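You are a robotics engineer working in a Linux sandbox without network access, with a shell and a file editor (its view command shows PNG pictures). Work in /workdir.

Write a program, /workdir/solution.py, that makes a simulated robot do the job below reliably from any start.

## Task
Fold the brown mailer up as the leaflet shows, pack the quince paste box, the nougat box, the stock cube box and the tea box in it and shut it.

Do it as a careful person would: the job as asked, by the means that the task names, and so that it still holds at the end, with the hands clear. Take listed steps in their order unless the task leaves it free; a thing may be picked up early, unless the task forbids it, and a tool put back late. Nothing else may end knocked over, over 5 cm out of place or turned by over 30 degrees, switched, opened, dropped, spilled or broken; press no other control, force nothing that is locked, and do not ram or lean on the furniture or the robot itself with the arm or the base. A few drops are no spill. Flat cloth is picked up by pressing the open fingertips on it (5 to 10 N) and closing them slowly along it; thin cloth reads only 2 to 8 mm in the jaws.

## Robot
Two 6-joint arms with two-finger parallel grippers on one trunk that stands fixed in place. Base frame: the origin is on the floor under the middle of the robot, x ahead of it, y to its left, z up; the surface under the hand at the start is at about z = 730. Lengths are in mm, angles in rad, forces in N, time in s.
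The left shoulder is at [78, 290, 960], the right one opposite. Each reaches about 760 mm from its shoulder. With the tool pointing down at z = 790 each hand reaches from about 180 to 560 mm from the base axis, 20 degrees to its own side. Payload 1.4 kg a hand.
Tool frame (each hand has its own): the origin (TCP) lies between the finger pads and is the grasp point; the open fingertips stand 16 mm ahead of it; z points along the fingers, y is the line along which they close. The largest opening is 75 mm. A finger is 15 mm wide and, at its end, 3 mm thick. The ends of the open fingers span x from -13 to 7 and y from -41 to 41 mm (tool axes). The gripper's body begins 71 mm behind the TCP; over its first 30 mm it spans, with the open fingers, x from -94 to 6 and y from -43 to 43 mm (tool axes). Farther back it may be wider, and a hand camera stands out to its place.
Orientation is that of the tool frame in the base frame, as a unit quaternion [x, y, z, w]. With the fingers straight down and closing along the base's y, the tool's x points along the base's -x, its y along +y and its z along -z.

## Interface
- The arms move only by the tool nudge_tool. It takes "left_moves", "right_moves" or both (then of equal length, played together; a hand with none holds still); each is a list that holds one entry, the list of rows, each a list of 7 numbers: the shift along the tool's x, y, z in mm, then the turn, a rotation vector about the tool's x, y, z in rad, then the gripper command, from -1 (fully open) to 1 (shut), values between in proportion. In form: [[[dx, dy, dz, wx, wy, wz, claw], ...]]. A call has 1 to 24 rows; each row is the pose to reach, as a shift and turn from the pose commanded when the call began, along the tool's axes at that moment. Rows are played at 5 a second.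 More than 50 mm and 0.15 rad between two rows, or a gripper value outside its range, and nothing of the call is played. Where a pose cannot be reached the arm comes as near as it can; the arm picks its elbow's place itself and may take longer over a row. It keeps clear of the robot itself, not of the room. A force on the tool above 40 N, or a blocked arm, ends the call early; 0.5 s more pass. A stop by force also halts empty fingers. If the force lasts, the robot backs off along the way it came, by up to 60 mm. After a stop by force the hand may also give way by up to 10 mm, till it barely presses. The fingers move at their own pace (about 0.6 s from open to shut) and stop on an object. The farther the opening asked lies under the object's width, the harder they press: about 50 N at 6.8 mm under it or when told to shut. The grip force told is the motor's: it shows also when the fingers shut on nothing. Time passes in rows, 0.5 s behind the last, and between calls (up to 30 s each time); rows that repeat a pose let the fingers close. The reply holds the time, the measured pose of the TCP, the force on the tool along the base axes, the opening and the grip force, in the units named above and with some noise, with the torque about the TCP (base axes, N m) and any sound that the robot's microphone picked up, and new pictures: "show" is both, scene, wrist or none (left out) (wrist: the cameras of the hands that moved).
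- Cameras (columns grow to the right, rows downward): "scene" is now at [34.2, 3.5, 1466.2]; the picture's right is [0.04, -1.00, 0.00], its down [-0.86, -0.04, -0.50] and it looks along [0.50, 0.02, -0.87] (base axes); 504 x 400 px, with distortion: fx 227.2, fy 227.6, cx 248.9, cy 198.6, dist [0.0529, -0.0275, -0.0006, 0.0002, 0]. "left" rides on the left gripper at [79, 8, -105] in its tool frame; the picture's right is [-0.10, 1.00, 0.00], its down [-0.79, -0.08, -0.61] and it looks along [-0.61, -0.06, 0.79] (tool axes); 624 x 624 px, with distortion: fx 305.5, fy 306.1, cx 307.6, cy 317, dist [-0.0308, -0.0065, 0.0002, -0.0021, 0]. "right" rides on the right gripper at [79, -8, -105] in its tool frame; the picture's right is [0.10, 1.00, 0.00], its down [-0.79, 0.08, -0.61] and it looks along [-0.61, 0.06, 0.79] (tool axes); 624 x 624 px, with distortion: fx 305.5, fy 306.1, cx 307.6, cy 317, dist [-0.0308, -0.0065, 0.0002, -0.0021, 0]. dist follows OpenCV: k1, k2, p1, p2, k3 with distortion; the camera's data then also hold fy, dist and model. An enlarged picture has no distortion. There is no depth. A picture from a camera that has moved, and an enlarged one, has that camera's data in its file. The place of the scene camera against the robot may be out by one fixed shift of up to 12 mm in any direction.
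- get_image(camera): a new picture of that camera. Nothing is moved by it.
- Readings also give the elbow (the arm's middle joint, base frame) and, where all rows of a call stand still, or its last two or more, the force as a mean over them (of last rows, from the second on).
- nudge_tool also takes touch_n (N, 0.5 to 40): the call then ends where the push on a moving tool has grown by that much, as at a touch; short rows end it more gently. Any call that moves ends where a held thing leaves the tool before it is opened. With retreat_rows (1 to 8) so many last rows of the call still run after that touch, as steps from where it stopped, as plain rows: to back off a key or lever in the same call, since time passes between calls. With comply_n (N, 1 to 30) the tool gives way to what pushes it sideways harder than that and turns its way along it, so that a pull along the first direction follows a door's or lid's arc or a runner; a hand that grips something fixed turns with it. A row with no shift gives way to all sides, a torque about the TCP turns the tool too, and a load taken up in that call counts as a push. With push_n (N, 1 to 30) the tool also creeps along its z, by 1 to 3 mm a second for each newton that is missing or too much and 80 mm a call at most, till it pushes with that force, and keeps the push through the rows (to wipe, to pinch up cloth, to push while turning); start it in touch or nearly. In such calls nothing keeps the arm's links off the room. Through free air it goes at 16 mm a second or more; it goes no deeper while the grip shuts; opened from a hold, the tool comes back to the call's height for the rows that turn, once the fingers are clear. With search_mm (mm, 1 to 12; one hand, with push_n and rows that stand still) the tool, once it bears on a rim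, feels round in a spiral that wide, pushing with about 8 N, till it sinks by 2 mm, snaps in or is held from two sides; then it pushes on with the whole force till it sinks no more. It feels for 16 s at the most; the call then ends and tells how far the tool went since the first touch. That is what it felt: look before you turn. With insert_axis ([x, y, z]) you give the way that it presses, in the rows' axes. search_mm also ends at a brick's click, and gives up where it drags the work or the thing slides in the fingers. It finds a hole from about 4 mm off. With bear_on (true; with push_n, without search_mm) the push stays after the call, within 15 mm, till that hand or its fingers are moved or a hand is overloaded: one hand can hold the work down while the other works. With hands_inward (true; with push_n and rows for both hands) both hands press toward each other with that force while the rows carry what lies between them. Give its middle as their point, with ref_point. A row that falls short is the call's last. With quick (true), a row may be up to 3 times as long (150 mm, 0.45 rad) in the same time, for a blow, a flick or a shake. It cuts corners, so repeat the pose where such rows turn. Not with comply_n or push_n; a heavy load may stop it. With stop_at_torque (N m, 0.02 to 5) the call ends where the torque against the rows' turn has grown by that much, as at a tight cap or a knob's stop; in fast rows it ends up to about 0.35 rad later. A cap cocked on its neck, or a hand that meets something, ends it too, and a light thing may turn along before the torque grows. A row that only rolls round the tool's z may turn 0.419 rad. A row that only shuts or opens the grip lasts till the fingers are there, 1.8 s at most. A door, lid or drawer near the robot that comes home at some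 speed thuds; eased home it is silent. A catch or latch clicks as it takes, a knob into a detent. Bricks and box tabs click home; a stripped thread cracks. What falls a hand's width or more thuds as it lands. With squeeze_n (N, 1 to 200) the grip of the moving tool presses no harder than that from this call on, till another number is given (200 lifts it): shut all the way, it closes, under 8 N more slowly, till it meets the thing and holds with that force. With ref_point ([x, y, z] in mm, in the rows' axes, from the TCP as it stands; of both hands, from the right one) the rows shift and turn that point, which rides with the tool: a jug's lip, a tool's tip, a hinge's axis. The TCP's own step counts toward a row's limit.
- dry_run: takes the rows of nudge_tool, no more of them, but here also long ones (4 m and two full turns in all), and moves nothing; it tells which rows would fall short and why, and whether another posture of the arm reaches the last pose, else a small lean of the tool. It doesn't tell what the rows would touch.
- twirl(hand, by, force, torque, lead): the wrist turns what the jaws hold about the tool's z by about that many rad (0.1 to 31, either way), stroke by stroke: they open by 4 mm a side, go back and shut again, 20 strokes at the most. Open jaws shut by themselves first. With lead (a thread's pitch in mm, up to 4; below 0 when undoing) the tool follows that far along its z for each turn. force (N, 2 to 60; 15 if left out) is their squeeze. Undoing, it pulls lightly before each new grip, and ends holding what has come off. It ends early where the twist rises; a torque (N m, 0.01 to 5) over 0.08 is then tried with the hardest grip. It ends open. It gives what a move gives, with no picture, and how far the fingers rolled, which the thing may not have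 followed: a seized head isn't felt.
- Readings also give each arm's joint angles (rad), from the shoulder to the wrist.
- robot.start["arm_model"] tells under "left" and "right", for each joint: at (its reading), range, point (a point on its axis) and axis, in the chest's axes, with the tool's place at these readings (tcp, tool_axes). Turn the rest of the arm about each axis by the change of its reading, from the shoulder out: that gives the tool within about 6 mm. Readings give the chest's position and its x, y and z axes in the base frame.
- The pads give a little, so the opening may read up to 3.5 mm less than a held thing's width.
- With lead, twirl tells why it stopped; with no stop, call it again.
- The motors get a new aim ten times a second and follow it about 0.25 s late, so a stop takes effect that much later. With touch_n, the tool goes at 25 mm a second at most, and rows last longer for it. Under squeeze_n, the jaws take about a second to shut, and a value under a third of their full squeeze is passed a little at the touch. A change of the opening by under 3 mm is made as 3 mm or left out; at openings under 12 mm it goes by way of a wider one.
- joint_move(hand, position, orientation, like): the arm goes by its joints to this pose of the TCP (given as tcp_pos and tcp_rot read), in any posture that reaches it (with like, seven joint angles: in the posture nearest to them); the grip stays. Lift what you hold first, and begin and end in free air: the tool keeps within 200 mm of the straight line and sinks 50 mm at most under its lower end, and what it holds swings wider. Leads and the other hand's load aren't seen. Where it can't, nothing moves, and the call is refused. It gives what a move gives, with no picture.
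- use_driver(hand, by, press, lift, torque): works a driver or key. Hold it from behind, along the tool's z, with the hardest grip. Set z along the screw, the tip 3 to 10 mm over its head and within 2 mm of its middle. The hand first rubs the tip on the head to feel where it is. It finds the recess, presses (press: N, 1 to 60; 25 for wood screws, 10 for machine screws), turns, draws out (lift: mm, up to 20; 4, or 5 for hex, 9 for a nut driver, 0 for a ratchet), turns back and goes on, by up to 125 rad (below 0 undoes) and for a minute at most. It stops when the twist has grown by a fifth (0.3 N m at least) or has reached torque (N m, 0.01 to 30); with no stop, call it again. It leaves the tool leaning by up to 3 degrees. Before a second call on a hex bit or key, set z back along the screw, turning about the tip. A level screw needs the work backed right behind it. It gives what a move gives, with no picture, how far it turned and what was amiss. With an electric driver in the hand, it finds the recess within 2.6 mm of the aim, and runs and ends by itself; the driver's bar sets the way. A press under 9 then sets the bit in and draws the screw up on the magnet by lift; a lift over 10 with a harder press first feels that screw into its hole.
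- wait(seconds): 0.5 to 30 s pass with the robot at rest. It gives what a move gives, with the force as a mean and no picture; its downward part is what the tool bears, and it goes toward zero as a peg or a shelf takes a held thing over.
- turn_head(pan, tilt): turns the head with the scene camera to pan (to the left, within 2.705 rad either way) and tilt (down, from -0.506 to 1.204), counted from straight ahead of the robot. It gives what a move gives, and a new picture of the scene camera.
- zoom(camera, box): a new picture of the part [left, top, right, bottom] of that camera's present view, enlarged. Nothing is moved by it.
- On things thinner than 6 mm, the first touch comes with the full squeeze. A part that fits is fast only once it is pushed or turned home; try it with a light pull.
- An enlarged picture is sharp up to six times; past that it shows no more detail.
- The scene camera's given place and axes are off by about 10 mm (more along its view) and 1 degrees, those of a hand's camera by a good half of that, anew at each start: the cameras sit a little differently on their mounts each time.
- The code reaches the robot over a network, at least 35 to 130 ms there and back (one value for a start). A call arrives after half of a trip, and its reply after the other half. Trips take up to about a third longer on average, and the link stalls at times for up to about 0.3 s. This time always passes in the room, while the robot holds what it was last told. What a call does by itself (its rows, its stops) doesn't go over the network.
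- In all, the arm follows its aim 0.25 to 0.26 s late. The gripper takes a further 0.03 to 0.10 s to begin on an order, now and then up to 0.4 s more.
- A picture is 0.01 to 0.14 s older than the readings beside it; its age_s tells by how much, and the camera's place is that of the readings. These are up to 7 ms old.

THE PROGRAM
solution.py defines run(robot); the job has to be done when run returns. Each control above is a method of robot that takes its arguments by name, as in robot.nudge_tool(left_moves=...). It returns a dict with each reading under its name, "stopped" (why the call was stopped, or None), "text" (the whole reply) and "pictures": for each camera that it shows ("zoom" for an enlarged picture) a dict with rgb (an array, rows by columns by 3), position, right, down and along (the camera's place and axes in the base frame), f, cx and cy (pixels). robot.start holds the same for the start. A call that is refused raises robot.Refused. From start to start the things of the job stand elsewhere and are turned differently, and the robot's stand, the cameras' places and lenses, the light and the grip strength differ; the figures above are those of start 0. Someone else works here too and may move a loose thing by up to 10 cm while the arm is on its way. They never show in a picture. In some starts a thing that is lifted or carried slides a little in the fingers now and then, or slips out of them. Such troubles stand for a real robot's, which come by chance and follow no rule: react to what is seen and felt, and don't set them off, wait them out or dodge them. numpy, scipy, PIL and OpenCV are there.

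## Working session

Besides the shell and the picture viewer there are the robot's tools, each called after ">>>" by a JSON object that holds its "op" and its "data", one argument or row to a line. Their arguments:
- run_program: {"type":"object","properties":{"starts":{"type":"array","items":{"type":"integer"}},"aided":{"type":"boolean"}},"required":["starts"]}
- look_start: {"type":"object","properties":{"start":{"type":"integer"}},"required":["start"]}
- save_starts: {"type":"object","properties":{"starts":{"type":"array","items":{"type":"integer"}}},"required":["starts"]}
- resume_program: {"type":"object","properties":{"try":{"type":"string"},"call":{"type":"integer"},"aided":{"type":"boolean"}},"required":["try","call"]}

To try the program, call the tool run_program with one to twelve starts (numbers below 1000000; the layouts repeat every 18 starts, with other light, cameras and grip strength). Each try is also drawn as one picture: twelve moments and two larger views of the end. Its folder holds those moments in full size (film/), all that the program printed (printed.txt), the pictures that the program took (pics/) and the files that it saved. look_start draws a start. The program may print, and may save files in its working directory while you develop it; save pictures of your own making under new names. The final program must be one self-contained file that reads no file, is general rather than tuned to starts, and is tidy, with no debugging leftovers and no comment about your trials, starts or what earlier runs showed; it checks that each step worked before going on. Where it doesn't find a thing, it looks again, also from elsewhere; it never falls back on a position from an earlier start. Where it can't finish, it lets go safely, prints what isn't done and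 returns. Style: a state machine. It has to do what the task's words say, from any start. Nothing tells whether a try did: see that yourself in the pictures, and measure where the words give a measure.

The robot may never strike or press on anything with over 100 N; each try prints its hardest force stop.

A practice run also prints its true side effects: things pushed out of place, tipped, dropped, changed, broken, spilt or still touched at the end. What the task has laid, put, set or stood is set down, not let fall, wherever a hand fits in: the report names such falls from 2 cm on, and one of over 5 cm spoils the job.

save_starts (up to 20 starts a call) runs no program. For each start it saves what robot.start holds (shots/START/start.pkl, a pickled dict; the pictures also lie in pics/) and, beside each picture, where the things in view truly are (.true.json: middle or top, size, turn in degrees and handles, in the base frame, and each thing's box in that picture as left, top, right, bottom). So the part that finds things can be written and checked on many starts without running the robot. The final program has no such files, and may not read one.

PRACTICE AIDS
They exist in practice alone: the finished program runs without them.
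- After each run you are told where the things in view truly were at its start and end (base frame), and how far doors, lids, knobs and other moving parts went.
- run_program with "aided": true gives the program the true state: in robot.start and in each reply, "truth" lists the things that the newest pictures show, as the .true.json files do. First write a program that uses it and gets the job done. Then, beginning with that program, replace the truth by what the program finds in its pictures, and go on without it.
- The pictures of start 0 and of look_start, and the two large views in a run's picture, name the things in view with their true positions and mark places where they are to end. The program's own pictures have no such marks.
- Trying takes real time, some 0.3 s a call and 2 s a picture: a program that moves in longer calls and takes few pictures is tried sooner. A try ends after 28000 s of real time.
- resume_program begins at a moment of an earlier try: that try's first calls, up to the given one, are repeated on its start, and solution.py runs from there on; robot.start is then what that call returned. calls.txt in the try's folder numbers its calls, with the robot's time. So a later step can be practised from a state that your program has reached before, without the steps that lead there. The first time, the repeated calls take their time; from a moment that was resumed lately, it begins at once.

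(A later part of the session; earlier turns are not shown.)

```bash
cd /workdir/dev; cat a_math.py b_arm.py c_rig.py
```

```text
import math

import cv2
import numpy as np
from scipy.ndimage import map_coordinates
from scipy.optimize import least_squares
from scipy.spatial.transform import Rotation

TABLE = 730.0
UP = np.array([0.0, 0.0, 1.0])
DOWN = np.diag([-1.0, 1.0, -1.0])
SIDE = {"left": 1, "right": -1}
OTHER = {"left": "right", "right": "left"}


# ---------------------------------------------------------------- geometry

def unit(v):
    v = np.asarray(v, float)
    return v / np.linalg.norm(v)


def rot(v):
    """Rotation matrix of a rotation vector."""
    return cv2.Rodrigues(np.array(v, float))[0]


def log(R):
    """Rotation vector of a rotation matrix."""
    w = np.array([R[2, 1] - R[1, 2], R[0, 2] - R[2, 0], R[1, 0] - R[0, 1]]) / 2
    s, c = math.sqrt(w @ w), (R[0, 0] + R[1, 1] + R[2, 2] - 1) / 2
    if c < -0.9:
        return Rotation.from_matrix(R).as_rotvec()
    return w if s < 1e-9 else w * (math.atan2(s, c) / s)


def pose(R=None, p=(0, 0, 0)):
    T = np.eye(4)
    if R is not None:
        T[:3, :3] = R
    T[:3, 3] = p
    return T


def inv(T):
    return pose(T[:3, :3].T, -T[:3, :3].T @ T[:3, 3])


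def carry(T, P):
    return np.asarray(P, float) @ T[:3, :3].T + T[:3, 3]


def twist(x):
    return pose(rot(x[3:]), x[:3])


def hinge(point, axis, angle):
    R = rot(axis * angle)
    return pose(R, point - R @ point)


def shifted(T, d):
    return pose(T[:3, :3], T[:3, 3] + d)


def blend(A, B, t):
    return pose(rot(log(B[:3, :3] @ A[:3, :3].T) * t) @ A[:3, :3], A[:3, 3] * (1 - t) + B[:3, 3] * t)


def gap(A, B):
    """Distance and angle between two poses."""
    return np.linalg.norm(A[:3, 3] - B[:3, 3]), np.linalg.norm(log(A[:3, :3].T @ B[:3, :3]))


def axes(z, x=None, y=None):
    """Orientation with this z axis and, as nearly as possible, this x or y axis."""
    z = unit(z)
    if x is None:
        x = np.cross(y, z)
    x = unit(x - z * np.dot(x, z))
    return np.c_[x, np.cross(z, x), z]


def flat_pose(x, y, yaw, z):
    return pose(rot([0, 0, yaw]), (x, y, z))


def yaw_of(T):
    return math.atan2(T[1, 0], T[0, 0])


def wrap(a):
    return (a + math.pi) % (2 * math.pi) - math.pi


def cosd(a):
    return math.cos(math.radians(a))


def sind(a):
    return math.sin(math.radians(a))


# ---------------------------------------------------------------- one arm

JOINTS = [0, 1, 3, 4, 5, 6]
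REST = np.array([0, 0, np.pi / 2, 0, np.pi / 2, 0])
LINK_MASS = np.array([0.15, 1.47, 0.98, 0.46, 0.35, 0.75])
LINK_CENTRE = np.array([[10, 0, 21], [20, 0, 173], [150, 0, 359], [325, 0, 411], [350, 0, 365], [430, 0, 361.0]])
FLEX = np.radians([0, 0.08, 0, 0.52, 0.9, 0])       # give of each joint under gravity, per N m
STIFFNESS = np.array([80, 80, 80, 10, 10, 10.0])    # of the motors, in N m per rad
FRICTION = np.radians([0.18, 0.55, 0.42, 0.32, 0.42, 0.3])   # how far each joint trails its aim


def read_pose(reply, hand):
    return pose(Rotation.from_quat(reply[hand + "_tcp_rot"]).as_matrix(), reply[hand + "_tcp_pos"])


def camera_pose(picture):
    return pose(np.c_[unit(picture["right"]), unit(picture["down"]), unit(picture["along"])], picture["position"])


class Arm:
    """Kinematics of an arm as its motors read it, and as it truly is once calibrated."""

    def __init__(self, hand, start):
        self.hand, self.side = hand, SIDE[hand]
        model = start["arm_model"][hand]
        chest = pose(np.array(start["chest axes"]).T.round(), np.round(start["chest position"]))
        at = np.array(model["at"])[JOINTS]
        self.low, self.high = np.array(model["range"])[JOINTS].T
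        self.points = carry(chest, np.array(model["point"])[JOINTS])
        self.axes = np.array([unit(a) for a in np.array(model["axis"])[JOINTS]])
        self.tip = chest @ pose(axes(model["tool_axes"][2], x=np.array(model["tool_axes"][0])), model["tcp"])
        links = self.links(2 * REST - at)
        self.points = np.array([carry(L, p) for L, p in zip(links, self.points)])
        self.axes = np.array([(L[:3, :3] @ a).round() for L, a in zip(links, self.axes)])
        self.tip = links[-1] @ self.tip
        self.tip[:3, :3] = self.tip[:3, :3].round()
        self.root = pose(None, self.points[0])
        self.mount = inv(self.nominal(at)) @ camera_pose(start["pictures"][hand])
        self.set_errors(np.zeros(22))
        self.q = at                                 # the joints as wanted
        self.aim = read_pose(start, hand)           # the pose last commanded
        self.lead = np.zeros(6)                     # the way each joint last went, -1 to 1
        self.force = np.zeros(6)                    # the force and moment that the fingertips are to exert
        self.sent = at                              # the joints last aimed at, friction aside
        self.opening = float(np.clip(start[hand + "_gripper_width"], 0, 75))

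    def set_errors(self, x):
        self.errors = np.array(x)
        self.base = self.root @ twist(x[0:6]) @ inv(self.root)
        self.offset = np.r_[0, x[6:10], 0]
        self.flange = twist(x[10:16])
        self.lens = self.mount @ twist(x[16:22])

    def links(self, q):
        T, out = np.eye(4), []
        for point, axis, angle in zip(self.points, self.axes, q - REST):
            T = T @ hinge(point, axis, angle)
            out.append(T)
        return out

    def nominal(self, q):
        return self.links(q)[-1] @ self.tip

    def sag(self, q):
        L = np.array(self.links(q))
        R, t = L[:, :3, :3], L[:, :3, 3]
        centre = np.einsum("nij,nj->ni", R, LINK_CENTRE + self.points[0]) + t
        point, axis = np.einsum("nij,nj->ni", R, self.points) + t, np.einsum("nij,nj->ni", R, self.axes)
        weight = LINK_MASS * 9.81e-3
        lever = np.cumsum((centre * weight[:, None])[::-1], 0)[::-1] - point * np.cumsum(weight[::-1])[::-1, None]
        return FLEX * (axis[:, 1] * lever[:, 0] - axis[:, 0] * lever[:, 1])

    def tool(self, q=None):
        q = self.q if q is None else q
        return self.base @ self.nominal(q + self.offset + self.sag(q)) @ self.flange

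    def jacobian(self, L, at):
        axis = np.einsum("nij,nj->ni", L[:, :3, :3], self.axes)
        point = np.einsum("nij,nj->ni", L[:, :3, :3], self.points) + L[:, :3, 3]
        return np.cross(axis, at - point).T, axis.T

    def strain(self, q, force):
        """How far the joints have to be aimed past q for the fingertips to exert this force (N) and moment (N mm)."""
        if not force.any():
            return np.zeros(6)
        L = np.array(self.links(q))
        return np.vstack(self.jacobian(L, carry(L[-1] @ self.tip, (0, 0, 16)))).T @ force / 1000 / STIFFNESS

    def descend(self, goal, q, steps=40):
        """Joints that bring the nominal chain to the goal, and the miss in mm."""
        scale = np.array([1, 1, 1, 200, 200, 200.0])
        for _ in range(steps):
            L = np.array(self.links(q))
            T = L[-1] @ self.tip
            miss = np.r_[goal[:3, 3] - T[:3, 3], log(goal[:3, :3] @ T[:3, :3].T)] * scale
            if np.abs(miss).max() < 0.02:
                break
            J = np.vstack(self.jacobian(L, T[:3, 3])) * scale[:, None]
            step = np.linalg.solve(J.T @ J + 20 * np.eye(6), J.T @ miss)
            q = np.clip(q + step * min(1, 0.4 / np.abs(step).max()), self.low + 0.03, self.high - 0.03)
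        return q, np.linalg.norm(miss)

    def solve(self, T, q=None):
        """Joint readings at which the tool truly has the pose T, and the miss in mm."""
        goal = inv(self.base) @ T @ inv(self.flange)
        if q is None:
            wrist = carry(goal, (-44, 0, -166)) - self.points[0]
            turn = -self.side * math.atan2(wrist[1], wrist[0])
            q = np.array([turn, 0.6, 1.5, 0.6, 1.57, 0])
            q[5] = min(np.linspace(-1.8, 1.8, 5), key=lambda r: gap(self.nominal(np.r_[q[:5], r]), goal)[1])
        else:
            q = q + self.offset
        bent, miss = self.descend(goal, q)
        q = bent - self.offset - self.sag(bent - self.offset)
        return q, miss + 200 * np.abs(q - np.clip(q, self.low + 0.02, self.high - 0.02)).sum()

    def balls(self, q, opening):
        """Balls (x, y, z, radius) that stand for the hand, its camera, the wrist and the forearm."""
        L = [self.base @ T for T in self.links(q + self.offset)]
        tool, w = L[5] @ self.tip @ self.flange, opening / 2
        finger = [(0, 1, 12, 5), (-6, 3, 0, 10), (-14, 6, -18, 14), (-10, 12, -45, 17), (-45, 12, -45, 17), (-78, 13, -56, 16)]
        hand = [(x, s * (y + w), z, r) for x, y, z, r in finger for s in (1, -1)]
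        hand += [(x, y, -76, 20) for x in (-10, -44, -78) for y in (-29, 0, 29)]
        hand += [(-44, 0, z, 33) for z in (-105, -135, -170)] + [(x, 0, -105, 8) for x in (5, 25, 45, 62)]
        hand = np.array(hand + [(79, 8 * self.side, -105, 18)], float)
        elbow, wrist, knuckle = carry(L[2], self.points[2]), carry(L[2], self.points[3]), self.points[4]
        rest = [(*carry(L[3], knuckle + UP * h), 38) for h in (0, 28)] + [(*wrist, 48)]
        rest += [(*carry(L[3], knuckle + (-40, 0, -10)), 38)] + [(*(wrist + (elbow - wrist) * t), 48) for t in (0.25, 0.5, 0.75)]
        return np.r_[np.c_[carry(tool, hand[:, :3]), hand[:, 3]], rest]

    def read_joints(self, reply):
        """The joints in a reply, refined by the more finely given poses of the tool and its camera."""
        q = np.array(reply[self.hand + "_joint angles"])[JOINTS]
        T = self.nominal(q)
        T[:3, 3] = reply[self.hand + "_tcp_pos"]
        picture = reply.get("pictures", {}).get(self.hand)
        if picture:
            T[:3, :3] = camera_pose(picture)[:3, :3] @ self.mount[:3, :3].T
        return self.descend(T, q, 3)[0]


# ---------------------------------------------------------------- both arms

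class Trouble(Exception):
    """A step did not go as planned."""


def body_room(balls):
    """Clearance of the balls from the plate that carries the arms."""
    outside = np.c_[balls[:, 0] - 160, np.abs(balls[:, 2] - 842) - 12].clip(0)
    return (np.linalg.norm(outside, axis=1) - balls[:, 3]).min()


def room_between(a, b):
    return (np.linalg.norm(a[:, None, :3] - b[None, :, :3], axis=2) - a[:, None, 3] - b[None, :, 3]).min()


def wrench(force):
    """A force, with or without a moment, as six numbers."""
    return np.r_[force, np.zeros(6 - len(force))]


class Track:
    """A motion of one hand under construction: rows of joint readings, finger opening and fingertip force."""

    def __init__(self, arm):
        self.arm, self.rows = arm, []
        self.q, self.opening, self.force = arm.q, arm.opening, arm.force

    def add(self, q, opening=None, force=None):
        self.q = q
        self.opening = self.opening if opening is None else opening
        self.force = self.force if force is None else wrench(force)
        self.rows.append((self.q, self.opening, self.force))
        return self

    def hold(self, rows=1, opening=None):
        for _ in range(rows):
            self.add(self.q, opening)
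        return self

    def press(self, force, rows=3):
        """Changes the force evenly, staying in place."""
        for f in np.linspace(self.force, wrench(force), rows + 1)[1:]:
            self.add(self.q, force=f)
        return self

    def line(self, *poses, step=30.0, turn=0.11, opening=None, force=None):
        """Straight lines through the poses; the opening and the force change evenly along the first one."""
        for B in poses:
            A, first = self.arm.tool(self.q), np.r_[self.opening, self.force]
            last = np.r_[self.opening if opening is None else opening, self.force if force is None else wrench(force)]
            distance, angle = gap(A, B)
            n = max(1, math.ceil(max(distance / step, angle / turn) - 1e-3))
            for i in range(1, n + 1):
                q, miss = self.arm.solve(blend(A, B, i / n), self.q)
                if miss > 3:
                    raise Trouble(f"the {self.arm.hand} hand cannot reach {B[:3, 3].round()}")
                now = first + (last - first) * i / n
                self.add(q, now[0], now[1:])
        return self

    def swing(self, goal, opening=None):
        """A move joint by joint to a pose or to joint readings."""
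        if np.shape(goal) == (4, 4):
            T = goal
            goal, miss = self.arm.solve(T)
            if miss > 3:
                raise Trouble(f"the {self.arm.hand} hand cannot reach {T[:3, 3].round()}")
        first = self.q
        tools = [self.arm.nominal(first + (goal - first) * t) for t in np.linspace(0, 1, 9)]
        pace = max(max(d / 38, a / 0.115) for d, a in (gap(A, B) for A, B in zip(tools, tools[1:])))
        n = max(1, math.ceil(8 * max(pace, np.abs(goal - first).max() / 8 / 0.2)))
        for i in range(1, n + 1):
            self.add(first + (goal - first) * i / n, opening)
        return self


class Rig:
    """Sends tracks to the robot, making up for joint friction, and takes pictures."""

    def __init__(self, robot):
        self.robot, self.reply = robot, robot.start
        self.arms = {hand: Arm(hand, robot.start) for hand in SIDE}
        self.scene = {k: v for k, v in robot.start["pictures"]["scene"].items() if k != "rgb"}
        self.size = robot.start["pictures"]["scene"]["rgb"].shape[1::-1]
        self.eye = camera_pose(self.scene)

    def track(self, hand):
        return Track(self.arms[hand])

    def play(self, *tracks, **options):
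        """Plays the tracks together; raises Trouble where a call is stopped or falls short."""
        tracks = [t for t in tracks if t.rows]
        sent = [t.arm.aim for t in tracks]
        rows = self.aims(tracks)
        for first in range(0, len(rows), 24):
            part, moves = rows[first:first + 24], {}
            for k, track in enumerate(tracks):
                steps = [(inv(sent[k]) @ row[k][0], row[k][1]) for row in part]
                moves[track.arm.hand + "_moves"] = [[[*D[:3, 3].tolist(), *log(D[:3, :3]).tolist(), 1 - w / 37.5] for D, w in steps]]
                sent[k] = part[-1][k][0]
            extra = {k: v for k, v in options.items() if k != "show" or first + 24 >= len(rows)}
            self.reply = self.robot.nudge_tool(**moves, **extra)
            if self.reply["stopped"] or "out of reach" in self.reply["text"]:
                for track in tracks:
                    self.take_over(track.arm)
                short = [line for line in self.reply["text"].split("\n") if "out of reach" in line]
                raise Trouble(f"a move was cut short: {self.reply['stopped'] or short[0]}")
        return self.reply

    @staticmethod
    def aims(tracks):
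        """Row by row, the pose and opening to command for each track, in steps that a row may take."""
        rows = []
        for i in range(max((len(t.rows) for t in tracks), default=0)):
            before = [t.arm.aim for t in tracks]
            for track in tracks:
                arm = track.arm
                arm.q, arm.opening, arm.force = track.rows[min(i, len(track.rows) - 1)]
                q = arm.q + arm.strain(arm.q, arm.force)
                arm.lead = np.clip(arm.lead + (q - arm.sent) / (0.5 * FRICTION), -1, 1)
                arm.sent, arm.aim = q, arm.nominal(q + FRICTION * arm.lead)
            n = math.ceil(max(max(d / 48, a / 0.143, 1) for d, a in (gap(A, t.arm.aim) for A, t in zip(before, tracks))))
            rows += [[(blend(A, t.arm.aim, j / n), t.arm.opening) for A, t in zip(before, tracks)] for j in range(1, n + 1)]
        return rows

    def take_over(self, arm):
        """Goes on from where the arm reads to be."""
        arm.q, arm.aim = arm.read_joints(self.reply), read_pose(self.reply, arm.hand)
        arm.sent, arm.lead, arm.force = arm.q, np.zeros(6), np.zeros(6)

    def where(self, hand):
        """The true pose of the tool by the last readings."""
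        arm = self.arms[hand]
        return arm.tool(arm.read_joints(self.reply))

    def lag(self, hand):
        """How far the tool is from where it is wanted."""
        return self.where(hand)[:3, 3] - self.arms[hand].tool()[:3, 3]

    def look(self, points, margin=20.0):
        """An enlarged scene picture that holds these points."""
        corners = np.concatenate([np.reshape(points, (-1, 3)) + d for d in np.r_[np.eye(3), -np.eye(3)] * margin])
        xy = project(self.scene, self.eye, corners)
        size = np.array(self.size, float)
        half = size / 2 * np.clip((np.ptp(xy, axis=0) / size).max(), 1 / 6, 1)
        middle = np.clip((xy.min(0) + xy.max(0)) / 2, half, size - half)
        box = np.r_[middle - half, middle + half].round().astype(int).tolist()
        balls = np.concatenate([arm.balls(arm.q, arm.opening) for arm in self.arms.values()])
        return View(self.robot.zoom(camera="scene", box=box)["pictures"]["zoom"], self.eye, balls)

    def hand_view(self, hand):
        """The picture of that hand's camera in the last reply."""
        arm = self.arms[hand]
        view = View(self.reply["pictures"][hand], self.where(hand) @ arm.lens)
        view.joints = arm.read_joints(self.reply)
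        return view
```

```bash
cd /workdir/dev; cat d_view.py e_blank.py e_room.py f_cal.py f_boxes.py g_job0.py z_dev.py
```

```text
# ---------------------------------------------------------------- pictures

TINTS = {"card": (0.20, 0.305), "quince paste box": (0.54, 0.13), "nougat box": (-0.16, -0.25),
         "stock cube box": (0.25, 1.0), "tea box": (-0.26, 0.32)}   # log red/green, log green/blue against the table


def project(lens, camera, P):
    X = (np.asarray(P, float) - camera[:3, 3]) @ camera[:3, :3]
    z = np.maximum(X[..., 2], 5)
    x, y = X[..., 0] / z, X[..., 1] / z
    if lens.get("dist") is not None:
        k1, k2, p1, p2, k3 = lens["dist"]
        r = np.minimum(x * x + y * y, 2.5)
        g = 1 + r * (k1 + r * (k2 + r * k3))
        x, y = x * g + 2 * p1 * x * y + p2 * (r + 2 * x * x), y * g + p1 * (r + 2 * y * y) + 2 * p2 * x * y
    return np.stack([x * lens["f"] + lens["cx"], y * lens.get("fy", lens["f"]) + lens["cy"]], -1)


def sample(image, xy):
    return map_coordinates(image, [xy[..., 1], xy[..., 0]], order=1, mode="nearest")


class View:
    """A picture with the true pose of its camera."""

    def __init__(self, picture, camera, balls=np.zeros((0, 4))):
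        self.lens = {k: picture[k] for k in ("f", "fy", "cx", "cy", "dist") if k in picture}
        self.rgb, self.camera, self.balls = picture["rgb"], camera, balls
        self.height, self.width = self.rgb.shape[:2]
        smooth = cv2.GaussianBlur(self.rgb.astype("f4"), (0, 0), 0.7)
        self.grey, self.warmth = smooth.mean(2), smooth[..., 0] - smooth[..., 2]
        logs = np.log(smooth + 4)
        self.chroma = logs[..., :2] - logs[..., 1:]
        self.white = None

    def project(self, P, camera=None):
        return project(self.lens, self.camera if camera is None else camera, P)

    def inside(self, xy, border=3):
        x, y = xy[..., 0], xy[..., 1]
        return (x > border) & (x < self.width - 1 - border) & (y > border) & (y < self.height - 1 - border)

    def in_sight(self, P):
        """Which of the points are neither behind an arm nor seen close beside one."""
        eye = self.camera[:3, 3]
        rays, to = P - eye, self.balls[:, :3] - eye
        rays /= np.linalg.norm(rays, axis=1)[:, None]
        return ((to * to).sum(1) - (rays @ to.T) ** 2 > (self.balls[:, 3] + 5) ** 2).all(1)

    def balance(self):
        """The tint of the table: that of the commonest colourless, not too dark pixels."""
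        if self.white is None:
            chroma = self.chroma[::3, ::3][self.grey[::3, ::3] > 0.6 * np.median(self.grey)]
            chroma = chroma[chroma.sum(1) < np.percentile(chroma.sum(1), 8) + 0.25]
            self.white = np.median(chroma, 0)
        return self.white

    def likeness(self, tint):
        """Per pixel, 1 for this tint and 0 for colourless or other tints."""
        tint, chroma = np.array(tint, "f4"), self.chroma - self.balance()
        size = np.linalg.norm(tint)
        along = chroma @ tint / size ** 2
        across = np.abs(chroma[..., 0] * tint[1] - chroma[..., 1] * tint[0]) / size
        return (np.clip((along - 0.35) / 0.3, 0, 1) * np.clip((2.1 - along) / 0.3, 0, 1)
                * np.clip((0.10 + 0.12 * size - across) / 0.05, 0, 1)).astype("f4")

    def from_above(self, image, x, y, z):
        """The image laid on a level plane; rows follow x and columns y."""
        X, Y = np.meshgrid(x, y, indexing="ij")
        xy = self.project(np.stack([X, Y, np.full(X.shape, z)], -1)).astype("f4")
        return cv2.remap(image, xy[..., 0], xy[..., 1], cv2.INTER_LINEAR)


# ---------------------------------------------------------------- the mailer

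HALF = 1.4                                          # half the thickness of the card


def mirror(points, u=1, v=1):
    return [(a * u, b * v) for a, b in points]


def make_panels():
    """name: (parent, point on the crease, crease axis, outline), with u to the right and v toward the lid."""
    ear = [(95, 59.5), (143.5, 59.5), (147.2, 63.2), (147.2, 95.2), (122.3, 109.3), (95, 110.8)]
    wing = [(87.5, 116.5), (95.5, 117.8), (103.3, 121.5), (109.8, 126.8), (119.5, 137.4), (127.5, 149),
            (135.2, 163.6), (135.2, 200.5), (87.5, 216.8)]
    tuck = [(82.5, 223.3), (82.5, 253), (81.2, 260.5), (75.2, 269), (68.4, 273), (60, 274.6)]
    front = [(95, -56.5), (95, -112.9), (10.8, -112.9), (8.8, -106.8), (4, -102.5)]
    outer = [(98.2, 56.5), (104, 57.9), (155.4, 57.9)]
    top = [(155.4, 53.6), (162.2, 53.6)]
    inner = [(162.2, 53.6), (217, 50.6), (217, 40.3), (219.9, 38), (219.9, 20.5), (217, 18.3)]
    panels = {
        "base": (None, None, None, [(-98.2, -56.5), (98.2, -56.5), (98.2, 56.5), (-98.2, 56.5)]),
        "front": ("base", (0, -56.5), (-1, 0), front + mirror(front, -1)[::-1]),
        "back": ("base", (0, 56.5), (1, 0), [(-95, 56.5), (95, 56.5), (95, 113.8), (-95, 113.8)]),
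        "lid": ("back", (0, 113.8), (1, 0), [(-87.5, 113.8), (87.5, 113.8), (87.5, 223.3), (-87.5, 223.3)]),
        "tuck": ("lid", (0, 223.3), (1, 0), tuck + mirror(tuck, -1)[::-1])}
    for hand, side in SIDE.items():
        s = -side
        panels[hand + " front ear"] = ("front", (95 * s, 0), (0, -s), mirror(ear, s, -1))
        panels[hand + " back ear"] = ("back", (95 * s, 0), (0, -s), mirror(ear, s))
        panels[hand + " wing"] = ("lid", (87.1 * s, 0), (0, -s), mirror(wing, s))
        parent = "base"
        for name, half in ((" outer", outer), (" top", top), (" inner", inner)):
            panels[hand + name] = (parent, (half[0][0] * s, 0), (0, -s), mirror(half, s) + mirror(half, s, -1)[::-1])
            parent = hand + name
    return panels


PANELS = make_panels()


def panel_poses(base, angles):
    """For each panel, the transform from the flat blank to the room; angles in degrees."""
    poses = {"base": base}
    for name, (parent, point, axis, _) in PANELS.items():
        if parent:
            fold = hinge(np.r_[point, 0.0], np.r_[axis, 0.0], math.radians(angles.get(name, 0)))
            poses[name] = poses[parent] @ fold
    return poses


def make_edges():
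    """Points along the edges of both faces of all panels: the panel's number, the point and the edge's direction."""
    found = []
    for k, (_, _, _, outline) in enumerate(PANELS.values()):
        for a, b in zip(np.array(outline, float), np.roll(outline, -1, 0)):
            length = np.linalg.norm(b - a)
            t, count = (b - a) / length, int(length / 4) * (length >= 5)
            found += [(k, *a + t * (1.5 + (i + 0.5) / count * (length - 3)), w, *t, 0) for i in range(count) for w in (HALF, -HALF)]
    found = np.array(found)
    return found[:, 0].astype(int), found[:, 1:4], found[:, 4:]


EDGE_PANEL, EDGE_POINT, EDGE_WAY = make_edges()
BLANK_MIDDLE = np.array([0.0, 60.0])


def edge_points(poses, chosen=slice(None), along=0.0):
    T = np.array(list(poses.values()))[EDGE_PANEL[chosen]]
    return np.einsum("nij,nj->ni", T[:, :3, :3], EDGE_POINT[chosen] + along * EDGE_WAY[chosen]) + T[:, :3, 3]


def draw_mailer(view, camera, poses):
    """Where the mailer would show in the picture: a mask of twice the picture's size."""
    mask = np.zeros((2 * view.height, 2 * view.width), "u1")
    for name, T in poses.items():
        outline = np.array(PANELS[name][3], float)
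        faces = [view.project(carry(T, np.c_[outline, np.full(len(outline), w)]), camera) for w in (HALF, -HALF)]
        a, b = [((2 * face + 0.5).clip(-4000, 4000) * 8).round().astype("i4") for face in faces]
        for shape in [a, b, *np.stack([a, b, np.roll(b, 1, 0), np.roll(a, 1, 0)], 1)]:
            cv2.fillPoly(mask, [shape], 1, shift=3)
    return mask


def covered(mask, xy):
    x, y = np.moveaxis((2 * xy + 0.5).round().astype(int), -1, 0)
    return mask[y.clip(0, len(mask) - 1), x.clip(0, mask.shape[1] - 1)] > 0


def expected_rim(view, camera, poses):
    """The edge points that should stand out against the room: their numbers, pixels and outward directions."""
    P = edge_points(poses)
    at = view.project(P, camera)
    t = view.project(edge_points(poses, along=1.0), camera) - at
    n = np.c_[t[:, 1], -t[:, 0]] / (np.linalg.norm(t, axis=1)[:, None] + 1e-9)
    mask = draw_mailer(view, camera, poses)
    n[covered(mask, at + 4 * n)] *= -1
    good = ~np.any([covered(mask, at + d * n) for d in (1.2, 3, 6, 9)], 0) & covered(mask, at - 3 * n)
    twin = np.arange(len(at)) ^ 1
    good &= ~(good[twin] & (((at[twin] - at) * n).sum(1) > 0))
    good &= view.inside(at) & ((P - camera[:3, 3]) @ camera[:3, 2] > 20) & view.in_sight(P)
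    return np.flatnonzero(good), at[good], n[good]


def find_rim(view, camera, poses, reach):
    """Where the mailer's rim shows within reach pixels of its expected place, and how many points were looked for."""
    chosen, at, n = expected_rim(view, camera, poses)
    s = np.arange(-reach - 3, reach + 3.01, 0.5)
    profile = sample(view.warmth, at[:, None] + s[None, :, None] * n[:, None])
    fall, s = profile[:, :-4] - profile[:, 4:], s[2:-2]
    k = np.argmax((fall * (1 - 0.3 * (s / (reach + 2)) ** 2))[:, 4:-4], 1) + 4
    i, around = np.arange(len(at)), np.arange(-4, 5)
    weight = np.clip(fall[i[:, None], k[:, None] + around] - 0.4 * fall[i, k][:, None], 1e-6, None)
    edge = at + (s[k] + (weight * around * 0.5).sum(1) / weight.sum(1))[:, None] * n
    card, beside = sample(view.grey, edge - 3 * n), sample(view.grey, edge + 3 * n)
    good = view.inside(edge) & (fall[i, k] > 0.1 * card + 3) & (beside > 0.55 * card)
    return (chosen[good], edge[good], n[good]), len(chosen)


def rim_misses(view, camera, poses, rim):
    chosen, edge, n = rim
    return ((view.project(edge_points(poses, chosen), camera) - edge) * n).sum(1)


def fit_rim(view, model, spread, reaches):
    """Fits model(x) -> (camera, panel poses) to the rim, x being expected within spread of zero.

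    Gives x, the rim found and its share of the rim looked for."""
    x = np.zeros(len(spread))
    for reach in reaches:
        rim, wanted = find_rim(view, *model(x), reach)
        if len(rim[0]) < 25:
            return x, tuple(part[:0] for part in rim), 0.0
        x = least_squares(lambda x: np.r_[rim_misses(view, *model(x), rim), x / spread * reach / 8], x,
                          loss="cauchy", f_scale=reach / 6, x_scale=spread, max_nfev=12).x
    good = np.abs(rim_misses(view, *model(x), rim)) < 1.2
    return x, tuple(part[good] for part in rim), good.sum() / wanted


def blank_mask(points_per_mm, centre, size, yaw=0.0):
    """The flat blank turned by yaw about a point of it that lies mid-picture; rows follow x."""
    mask = np.zeros((size, size), "u1")
    for _, _, _, outline in PANELS.values():
        xy = (np.array(outline) - centre) @ rot([0, 0, yaw])[:2, :2].T * points_per_mm + size // 2
        cv2.fillPoly(mask, [xy[:, ::-1].round().astype("i4")], 1)
    return mask


def spot_blank(view):
    """The rough pose of the flat blank, searched for over the whole table, and how well it matches."""
    x, y = np.arange(-200, 1100, 5.0), np.arange(-900, 900, 5.0)
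    card = view.from_above(view.likeness(TINTS["card"]), x, y, TABLE + 2 * HALF)
    best = (-1e9,)
    for yaw in np.radians(np.arange(0, 360, 4)):
        mask = blank_mask(0.2, BLANK_MIDDLE, 111, yaw)
        pattern = (2.0 * mask - cv2.dilate(mask, np.ones((11, 11), "u1"))).astype("f4")
        _, score, _, (j, i) = cv2.minMaxLoc(cv2.matchTemplate(card, pattern, cv2.TM_CCORR))
        best = max(best, (score / mask.sum(), x[i + 55], y[j + 55], yaw))
    return flat_pose(*best[1:], TABLE + HALF) @ pose(None, (*-BLANK_MIDDLE, 0)), best[0]


def moved(base, x):
    return base @ flat_pose(*x, 0)


def fit_mailer(view, base, angles, loose=(), reaches=(14, 8, 4, 3)):
    """The exact pose of the mailer near this one, with the angles of the loose panels, and the share of its rim seen."""
    def state(x):
        return moved(base, x[:3]), {**angles, **{name: angles.get(name, 0) + d for name, d in zip(loose, x[3:])}}

    x, _, share = fit_rim(view, lambda x: (view.camera, panel_poses(*state(x))), np.r_[30, 30, 0.2, [10] * len(loose)], reaches)
    return *state(x), share


def room_to_panels(balls, poses):
    """For each panel, its clearance from the balls."""
    rooms = {}
    for name, T in poses.items():
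        P, a = carry(inv(T), balls[:, :3]), np.array(PANELS[name][3], float)
        edge, to = np.roll(a, -1, 0) - a, P[:, None, :2] - a
        along = np.clip((to * edge).sum(2) / (edge * edge).sum(1), 0, 1)
        beside = np.linalg.norm(to - along[..., None] * edge, axis=2).min(1)
        turn = edge[:, 0] * to[..., 1] - edge[:, 1] * to[..., 0]
        crossing = ((to[..., 1] >= 0) != (to[..., 1] >= edge[:, 1])) & (turn * edge[:, 1] > 0)
        beside[crossing.sum(1) % 2 == 1] = 0
        rooms[name] = (np.hypot(beside, P[:, 2]) - balls[:, 3]).min() - HALF
    return rooms

# ---------------------------------------------------------------- calibration on the flat blank

ERROR_SPREAD = np.r_[15, 15, 8, np.radians([0.7, 1.2, 1.2]), np.radians([1.5, 1.5, 3, 1.5]),
                     2, 2, 2, np.radians([0.7, 0.7, 2.5]), 5, 5, 9, np.radians([0.5, 0.5, 0.5])]
OPEN_TIPS = np.array([[5.0, -38.8, 16.0], [5.0, 38.8, 16.0]])


def settle_eye(view, base):
    """The scene camera's pose and the blank's that agree with the picture and with the table's height."""
    spread = np.r_[8, 8, 14, np.radians([0.8, 0.8, 0.8]), 60, 60, 0.5]
    x, _, share = fit_rim(view, lambda x: (view.camera @ twist(x[:6]), panel_poses(moved(base, x[6:]), {})), spread, (16, 10, 6, 4, 3, 3))
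    return view.camera @ twist(x[:6]), moved(base, x[6:]), share


def find_tips(arm, views):
    """The pixels of the two open fingertips, which stay dark in all of a hand's pictures."""
    brightest = np.max([v.grey for v in views], 0)
    tips = []
    for guess in project(views[0].lens, arm.mount, OPEN_TIPS):
        x, y = (guess - 25).round().astype(int)
        window = cv2.resize(brightest[y:y + 50, x:x + 50], None, fx=4, fy=4, interpolation=cv2.INTER_CUBIC)
        dark = np.percentile(window, 5)
        _, labels, stats, _ = cv2.connectedComponentsWithStats((window < dark + 0.35 * (np.median(window) - dark)).astype("u1"))
        rows, columns = np.nonzero(labels == 1 + np.argmax(stats[1:, cv2.CC_STAT_AREA]))
        top = rows < rows.min() + 8
        tips.append(np.array([x, y]) + (np.array([columns[top].mean(), rows.min()]) + 0.5) / 4 - 0.5)
    return np.array(tips)


def calibrate(arm, views):
    """Fits the arm's errors to hand pictures of the flat blank; each view has its joints and the blank's pose."""
    tips, used = find_tips(arm, views), []

    def misses(x):
        arm.set_errors(x)
        parts = [rim_misses(v, arm.tool(v.joints) @ arm.lens, v.poses, v.rim) * 6 / math.sqrt(len(v.rim[0])) for v in used]
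        tip_miss = project(views[0].lens, arm.lens, OPEN_TIPS) - tips
        return np.concatenate([*parts, tip_miss.ravel() * 3, x / ERROR_SPREAD])

    spread = np.r_[15, 15, 15, 0.06, 0.06, 0.06]
    for _ in range(2):
        for view in views:
            if view in used:
                continue
            camera = arm.tool(view.joints) @ arm.lens
            reaches = (20, 12, 8, 4, 3) if len(used) > 1 else (50, 35, 25, 15, 8, 4, 3)
            view.rim = fit_rim(view, lambda x: (camera @ twist(x), view.poses), spread, reaches)[1]
            if len(view.rim[0]) > 90:
                used.append(view)
                arm.set_errors(least_squares(misses, arm.errors, x_scale=ERROR_SPREAD, max_nfev=6).x)
    worst = max((np.std(rim_misses(v, arm.tool(v.joints) @ arm.lens, v.poses, v.rim)) for v in used), default=9)
    return len(used), worst



# ---------------------------------------------------------------- the small boxes

BOXES = {"quince paste box": (80, 52, 19), "tea box": (72, 54, 19), "nougat box": (110, 36, 18), "stock cube box": (74, 50, 18)}


def spot_box(view, name):
    """Roughly where a box of that colour lies, or None."""
    x, y = np.arange(100, 900, 4.0), np.arange(-700, 700, 4.0)
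    share = cv2.blur(view.from_above(view.likeness(TINTS[name]), x, y, TABLE + 12), (9, 9))
    _, best, _, (j, i) = cv2.minMaxLoc(share)
    return np.array([x[i], y[j], TABLE]) if best > 0.3 else None


def fit_box(view, name, near):
    """The pose of the middle of the box that lies flat on the level of this point, close to it, or None."""
    length, width, height = BOXES[name]
    x, y, top = near[0] + np.arange(-110, 110.0), near[1] + np.arange(-110, 110.0), near[2] + height
    mask = (view.from_above(view.likeness(TINTS[name]), x, y, top) > 0.5).astype("u1")
    mask = cv2.morphologyEx(cv2.morphologyEx(mask, cv2.MORPH_OPEN, np.ones((3, 3))), cv2.MORPH_CLOSE, np.ones((11, 11)))
    outlines = cv2.findContours(mask, cv2.RETR_EXTERNAL, cv2.CHAIN_APPROX_SIMPLE)[0]
    if not outlines:
        return None
    hull = cv2.convexHull(max(outlines, key=cv2.contourArea))[:, 0, ::-1] + np.array([x[0], y[0]])
    eye = view.camera[:3, 3]
    flank = (eye[:2] - hull.mean(0)) * height / (eye[2] - near[2])       # where the foot shows, from the top
    best = (np.inf,)
    for yaw in np.radians(np.arange(0, 180, 0.5)):
        R = rot([0, 0, yaw])[:2, :2]
        local, lean = hull @ R, flank @ R
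        low, high = local.min(0) - lean.clip(None, 0), local.max(0) - lean.clip(0)
        best = min(best, (np.abs(high - low + 1 - (length, width)).sum() + np.prod(high - low) / 50, yaw, *R @ (low + high) / 2, *high - low + 1))
    _, yaw, cx, cy, *size = best
    if np.abs(np.subtract(size, (length, width))).max() > 7:
        return None
    return flat_pose(cx, cy, yaw, near[2] + height / 2)

def tilted(azimuth, tilt, roll=0.0):
    """Tool leaning from straight down toward the azimuth (degrees), then rolled about its own z."""
    return rot(np.array([sind(azimuth), -cosd(azimuth), 0]) * math.radians(tilt)) @ DOWN @ rot([0, 0, math.radians(roll)])


class Job:
    def __init__(self, robot):
        self.rig = Rig(robot)
        self.base = None

    def park_pose(self, hand):
        return pose(DOWN, (290, 470 * SIDE[hand], 960))

    def park(self, *hands):
        self.rig.play(*[self.rig.track(h).swing(self.park_pose(h), 75) for h in hands or SIDE])

    def survey(self):
        rig = self.rig
        self.park()
        view = rig.look([(150, -650, TABLE), (150, 650, TABLE), (800, -650, TABLE), (800, 650, TABLE)])
        base, score = spot_blank(view)
        view = rig.look(edge_points(panel_poses(base, {})), 40)
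        rig.eye, self.base, share = settle_eye(view, base)
        print('blank', self.base[:3, 3], math.degrees(yaw_of(self.base)), score, share)

    def calibrate(self):
        rig = self.rig
        x, y = carry(self.base, (*BLANK_MIDDLE, 0))[:2]
        x = min(x, 440)
        for hand, s in SIDE.items():
            views = []
            for dx, dy, z, azimuth, tilt, roll in ((-120, 60, 900, 0, 0, 0), (-30, 170, 850, 0, 0, 85), (-70, 190, 810, -90, 50, 0),
                                                   (-160, 40, 820, -20, 45, 70), (-60, -60, 830, -90, 15, -60),
                                                   (-140, 0, 820, 0, 35, -50), (-30, 60, 840, -150, 25, 10),
                                                   (-90, 20, 800, 0, 0, 20)):
                try:
                    track = rig.track(hand).swing(pose(tilted(s * azimuth, tilt, s * roll), (max(x + dx, 310), y + s * dy, z)))
                except Trouble as e:
                    print(e)
                    continue
                balls = [track.arm.balls(q, 75) for q, _, _ in track.rows]
                if min(body_room(b) for b in balls) < 25 or min((b[:, 2] - b[:, 3]).min() for b in balls) < TABLE + 35:
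                    print('skip', dx, dy); continue
                rig.play(track.hold(2), show="wrist")
                views.append(rig.hand_view(hand))
                views[-1].poses = panel_poses(self.base, {})
                keep(views[-1].rgb, hand); print(rig.lag(hand), end='')
            self.park(hand)
            print(hand, calibrate(rig.arms[hand], views), [len(v.rim[0]) for v in views])

    def at(self, u, v, w):
        return carry(self.base, (u, v, w - HALF))

    def way(self, u, v, w):
        return self.base[:3, :3] @ np.array([u, v, w], float)

    def grip(self, R, point, place):
        """The tool pose with orientation R that puts this point of the tool at the place."""
        return pose(R, place - R @ np.array(point, float))

    def room(self, arm, q, opening):
        """Clearance of an arm at these joints from all that is known to stand about."""
        balls, other = arm.balls(q, opening), self.rig.arms[OTHER[arm.hand]]
        return min(body_room(balls), (balls[:, 2] - balls[:, 3]).min() - TABLE - 10,
                   room_between(balls, other.balls(other.q, other.opening)) - 10,
                   *room_to_panels(balls, panel_poses(self.base, self.angles)).values())

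    def reach(self, hand, goal, opening):
        """A track through free air to the pose."""
        arm = self.rig.arms[hand]
        end, miss = arm.solve(goal)
        if miss > 3:
            raise Trouble(f"the {hand} hand cannot reach {goal[:3, 3].round()}")
        wide = max(opening, arm.opening)
        ends = [(q, self.room(arm, q, wide)) for q in (arm.q, end)]

        def lack(path):
            worst = 0.0
            for a, b in zip(path, path[1:]):
                for q in np.linspace(a, b, 2 + int(np.abs(b - a).max() / 0.09))[1:]:
                    need = min(25, *[room - 3 + 25 * np.abs(q - at).max() for at, room in ends])
                    worst = max(worst, need - self.room(arm, q, wide))
                    if worst > best[0]:
                        return worst
            return worst

        def ways_off(q):
            T = arm.tool(q)
            steps = [UP * h + np.array([0, arm.side * y, 0]) - T[:3, 2] * back for h, y, back in
                     ((0, 0, 70), (90, 0, 0), (40, 90, 30), (170, 40, 0), (60, 190, 0))]
            return [[]] + [[arm.solve(shifted(T, d), q)[0]] for d in steps]

        aside = [[]] + [[arm.solve(pose(tilted(0, 25), (x, arm.side * y, z)))[0]] for x, y, z in ((300, 330, 930), (330, 180, 1020))]
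        paths = [[arm.q, *a, *m, *b, end] for a in ways_off(arm.q) for m in aside for b in ways_off(end)]
        best = (np.inf, None)
        for path in sorted(paths, key=lambda p: (np.abs(np.diff(p, axis=0)) * (2, 2, 2, 1, 1, 0.5)).max(1).sum() + 0.05 * len(p)):
            best = min(best, (lack(path), path), key=lambda found: found[0])
            if best[0] == 0:
                break
        if best[0] > 15:
            raise Trouble(f"the {hand} hand finds no free way to {goal[:3, 3].round()}")
        track = self.rig.track(hand)
        for q in best[1][1:]:
            track.swing(q, opening)
        return track

# ================================================================ development harness
import pickle, time, os
from PIL import Image
np.set_printoptions(precision=1, suppress=True, linewidth=190)
SHORT = {'front wall':'front','back wall':'back','lid':'lid','tuck flap':'tuck'}
for _h in SIDE:
    SHORT.update({_h+' outer wall':_h+' outer',_h+' wall top':_h+' top',_h+' inner wall':_h+' inner',_h+' lid wing':_h+' wing',_h+' front ear':_h+' front ear',_h+' back ear':_h+' back ear'})
def abbr(n): return n.replace('left ','L').replace('right ','R').replace('front ear','fe').replace('back ear','be')
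class Counted:
    def __init__(s, robot, n=0):
        s.r = robot; s.n = n; s.start = robot.start; s.Refused = robot.Refused; s.ang = {}; s.truth = {}; s.last = robot.start
    def __getattr__(s, name):
        f = getattr(s.r, name)
        def g(**k):
            s.n += 1
            r = f(**k)
            if r.get('truth') and r.get('pictures'): s.last = r
            ex = [l for l in r['text'].split('\n') if not l.startswith(('left_','right_','time','chest','head','left joints','right joints')) and l.strip() and name!='dry_run']
            if ex and name not in ('zoom','get_image'): print('   <%d>'%s.n, ' | '.join(ex)[:300])
            return r
        return g
def truth(reply):
    th = {t['name']: t for t in reply.get('truth', [])}
    return th, {SHORT[n[13:]]: t['now'] for n, t in th.items() if 'now' in t}
def say(rig, tag=''):
    th, ang = truth(rig.robot.last); m = th.get('brown mailer', {})
    print(f'[{rig.robot.n}] {tag}', m.get('centre'), m.get('yaw'), m.get('tilt'), ' '.join(f'{abbr(n)}={a:.0f}' for n, a in sorted(ang.items()) if abs(a) > 1.2))
def sketch(view, im, base=None, ang={}, col=(0,255,255)):
    for n, T in panel_poses(base, ang).items():
        P = np.array(PANELS[n][3], float); P = np.c_[P, np.zeros(len(P))]
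        cv2.polylines(im, [np.round(view.project(carry(T, P)) * 8).astype('i4')], True, col, 1, cv2.LINE_AA, 3)
SHOTS = []
def keep(im, tag):
    im = (255 * (im / 255.) ** .75).astype('u1'); cv2.putText(im, tag, (4, 16), 0, .55, (255, 255, 0), 2); SHOTS.append(cv2.resize(im, (int(400*im.shape[1]/im.shape[0]),400), interpolation=cv2.INTER_AREA))
def snap(rig, tag, P, margin=120):
    v = rig.look(np.array(P, float), margin); keep(v.rgb, f'{rig.robot.n} {tag}'); say(rig, tag); return v
def wsnap(rig, hand, tag):
    r = rig.robot.get_image(camera=hand); keep(r['pictures'][hand]['rgb'][60:460,60:564], f'{rig.robot.n} {tag} {hand}'); say(rig, tag)
def sheets(per=12, cols=4):
    for k in range(0, len(SHOTS), per):
        S = [cv2.resize(s, (440, 350), interpolation=cv2.INTER_AREA) for s in SHOTS[k:k + per]]; S += [S[0] * 0] * (-len(S) % cols)
        Image.fromarray(np.vstack([np.hstack(S[i:i + cols]) for i in range(0, len(S), cols)])).save(f'sheet{k // per}.png')
def checkpoint(job, name):
    r = job.rig.robot; job.rig.robot = None; rep = job.rig.reply
    job.rig.reply = {k: v for k, v in rep.items() if k != 'pictures'}
    def plain(o): return dict(o.__dict__)
    st = dict(job=dict(plain(job), rig=None), rig=dict(plain(job.rig), arms=None), arms={h: plain(a) for h, a in job.rig.arms.items()}, n=r.n)
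    pickle.dump(st, open(f'ck_{name}.pkl', 'wb')); job.rig.robot = r; job.rig.reply = rep; print(f'CHECKPOINT {name} call {r.n}')
def restore(cls, robot, path):
    st = pickle.load(open(path, 'rb'))
    def mk(c, d): o = c.__new__(c); o.__dict__.update(d); return o
    job = mk(cls, st['job']); job.rig = mk(Rig, st['rig']); job.rig.arms = {h: mk(Arm, d) for h, d in st['arms'].items()}
    for a in job.rig.arms.values():
        a.force = wrench(a.__dict__.get('force', np.zeros(3))); a.__dict__.setdefault('sent', a.q)
    job.rig.robot = Counted(robot, st['n']); return job
def wzoom(rig, hand, tag, P, half=60):
    arm = rig.arms[hand]; lens = {k: v for k, v in dict(f=305.5, cx=307.6, cy=317).items()}
    c = project(lens, rig.where(hand) @ arm.lens, np.array(P, float))
    r = rig.robot.zoom(camera=hand, box=[int(c[0] - half), int(c[1] - half * .8), int(c[0] + half), int(c[1] + half * .8)])
    keep(r['pictures']['zoom']['rgb'], f'{rig.robot.n} {tag}')
def tell(job, hand, tag, pic=1, P=((0, 200, 20), (0, -100, 20), (0, 60, 200)), point=(0, 0, 16), margin=60):
    rig = job.rig; B = job.base[:3, :3]
    p = carry(inv(job.base) @ rig.where(hand), point) + [0, 0, HALF]
    print(tag, 'tip', p.round(), 'lag', (rig.lag(hand) @ B).round(), 'F', (np.array(rig.reply[hand + '_contact_force']) @ B).round(), end=' ')
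    v = rig.look(np.array([job.at(*p) for p in P]), margin); say(rig)
    if pic: keep(v.rgb, f'{rig.robot.n} {tag}')
    return v
def sync(job, tag, loose=('back', 'lid'), pic=1):
    rig = job.rig; poses = panel_poses(job.base, job.angles)
    view = rig.look(edge_points(poses), 10); t0 = time.time()
    b, a, share = fit_mailer(view, job.base, job.angles, loose)
    print(tag, 'fit', b[:2, 3], '%.1f' % math.degrees(yaw_of(b)), 'moved', (inv(job.base) @ b)[:2, 3], {abbr(k): round(a[k]) for k in loose}, 'share %.2f' % share, end=' '); say(rig)
    job.base = b; job.angles = a
    if pic:
        im = view.rgb.copy(); sketch(view, im, b, a)
        for p in find_rim(view, view.camera, panel_poses(b, a), 3)[0][1]: cv2.circle(im, tuple(p.round().astype(int).tolist()), 1, (255, 0, 0), -1)
        keep(im, f'{rig.robot.n} {tag}')
```

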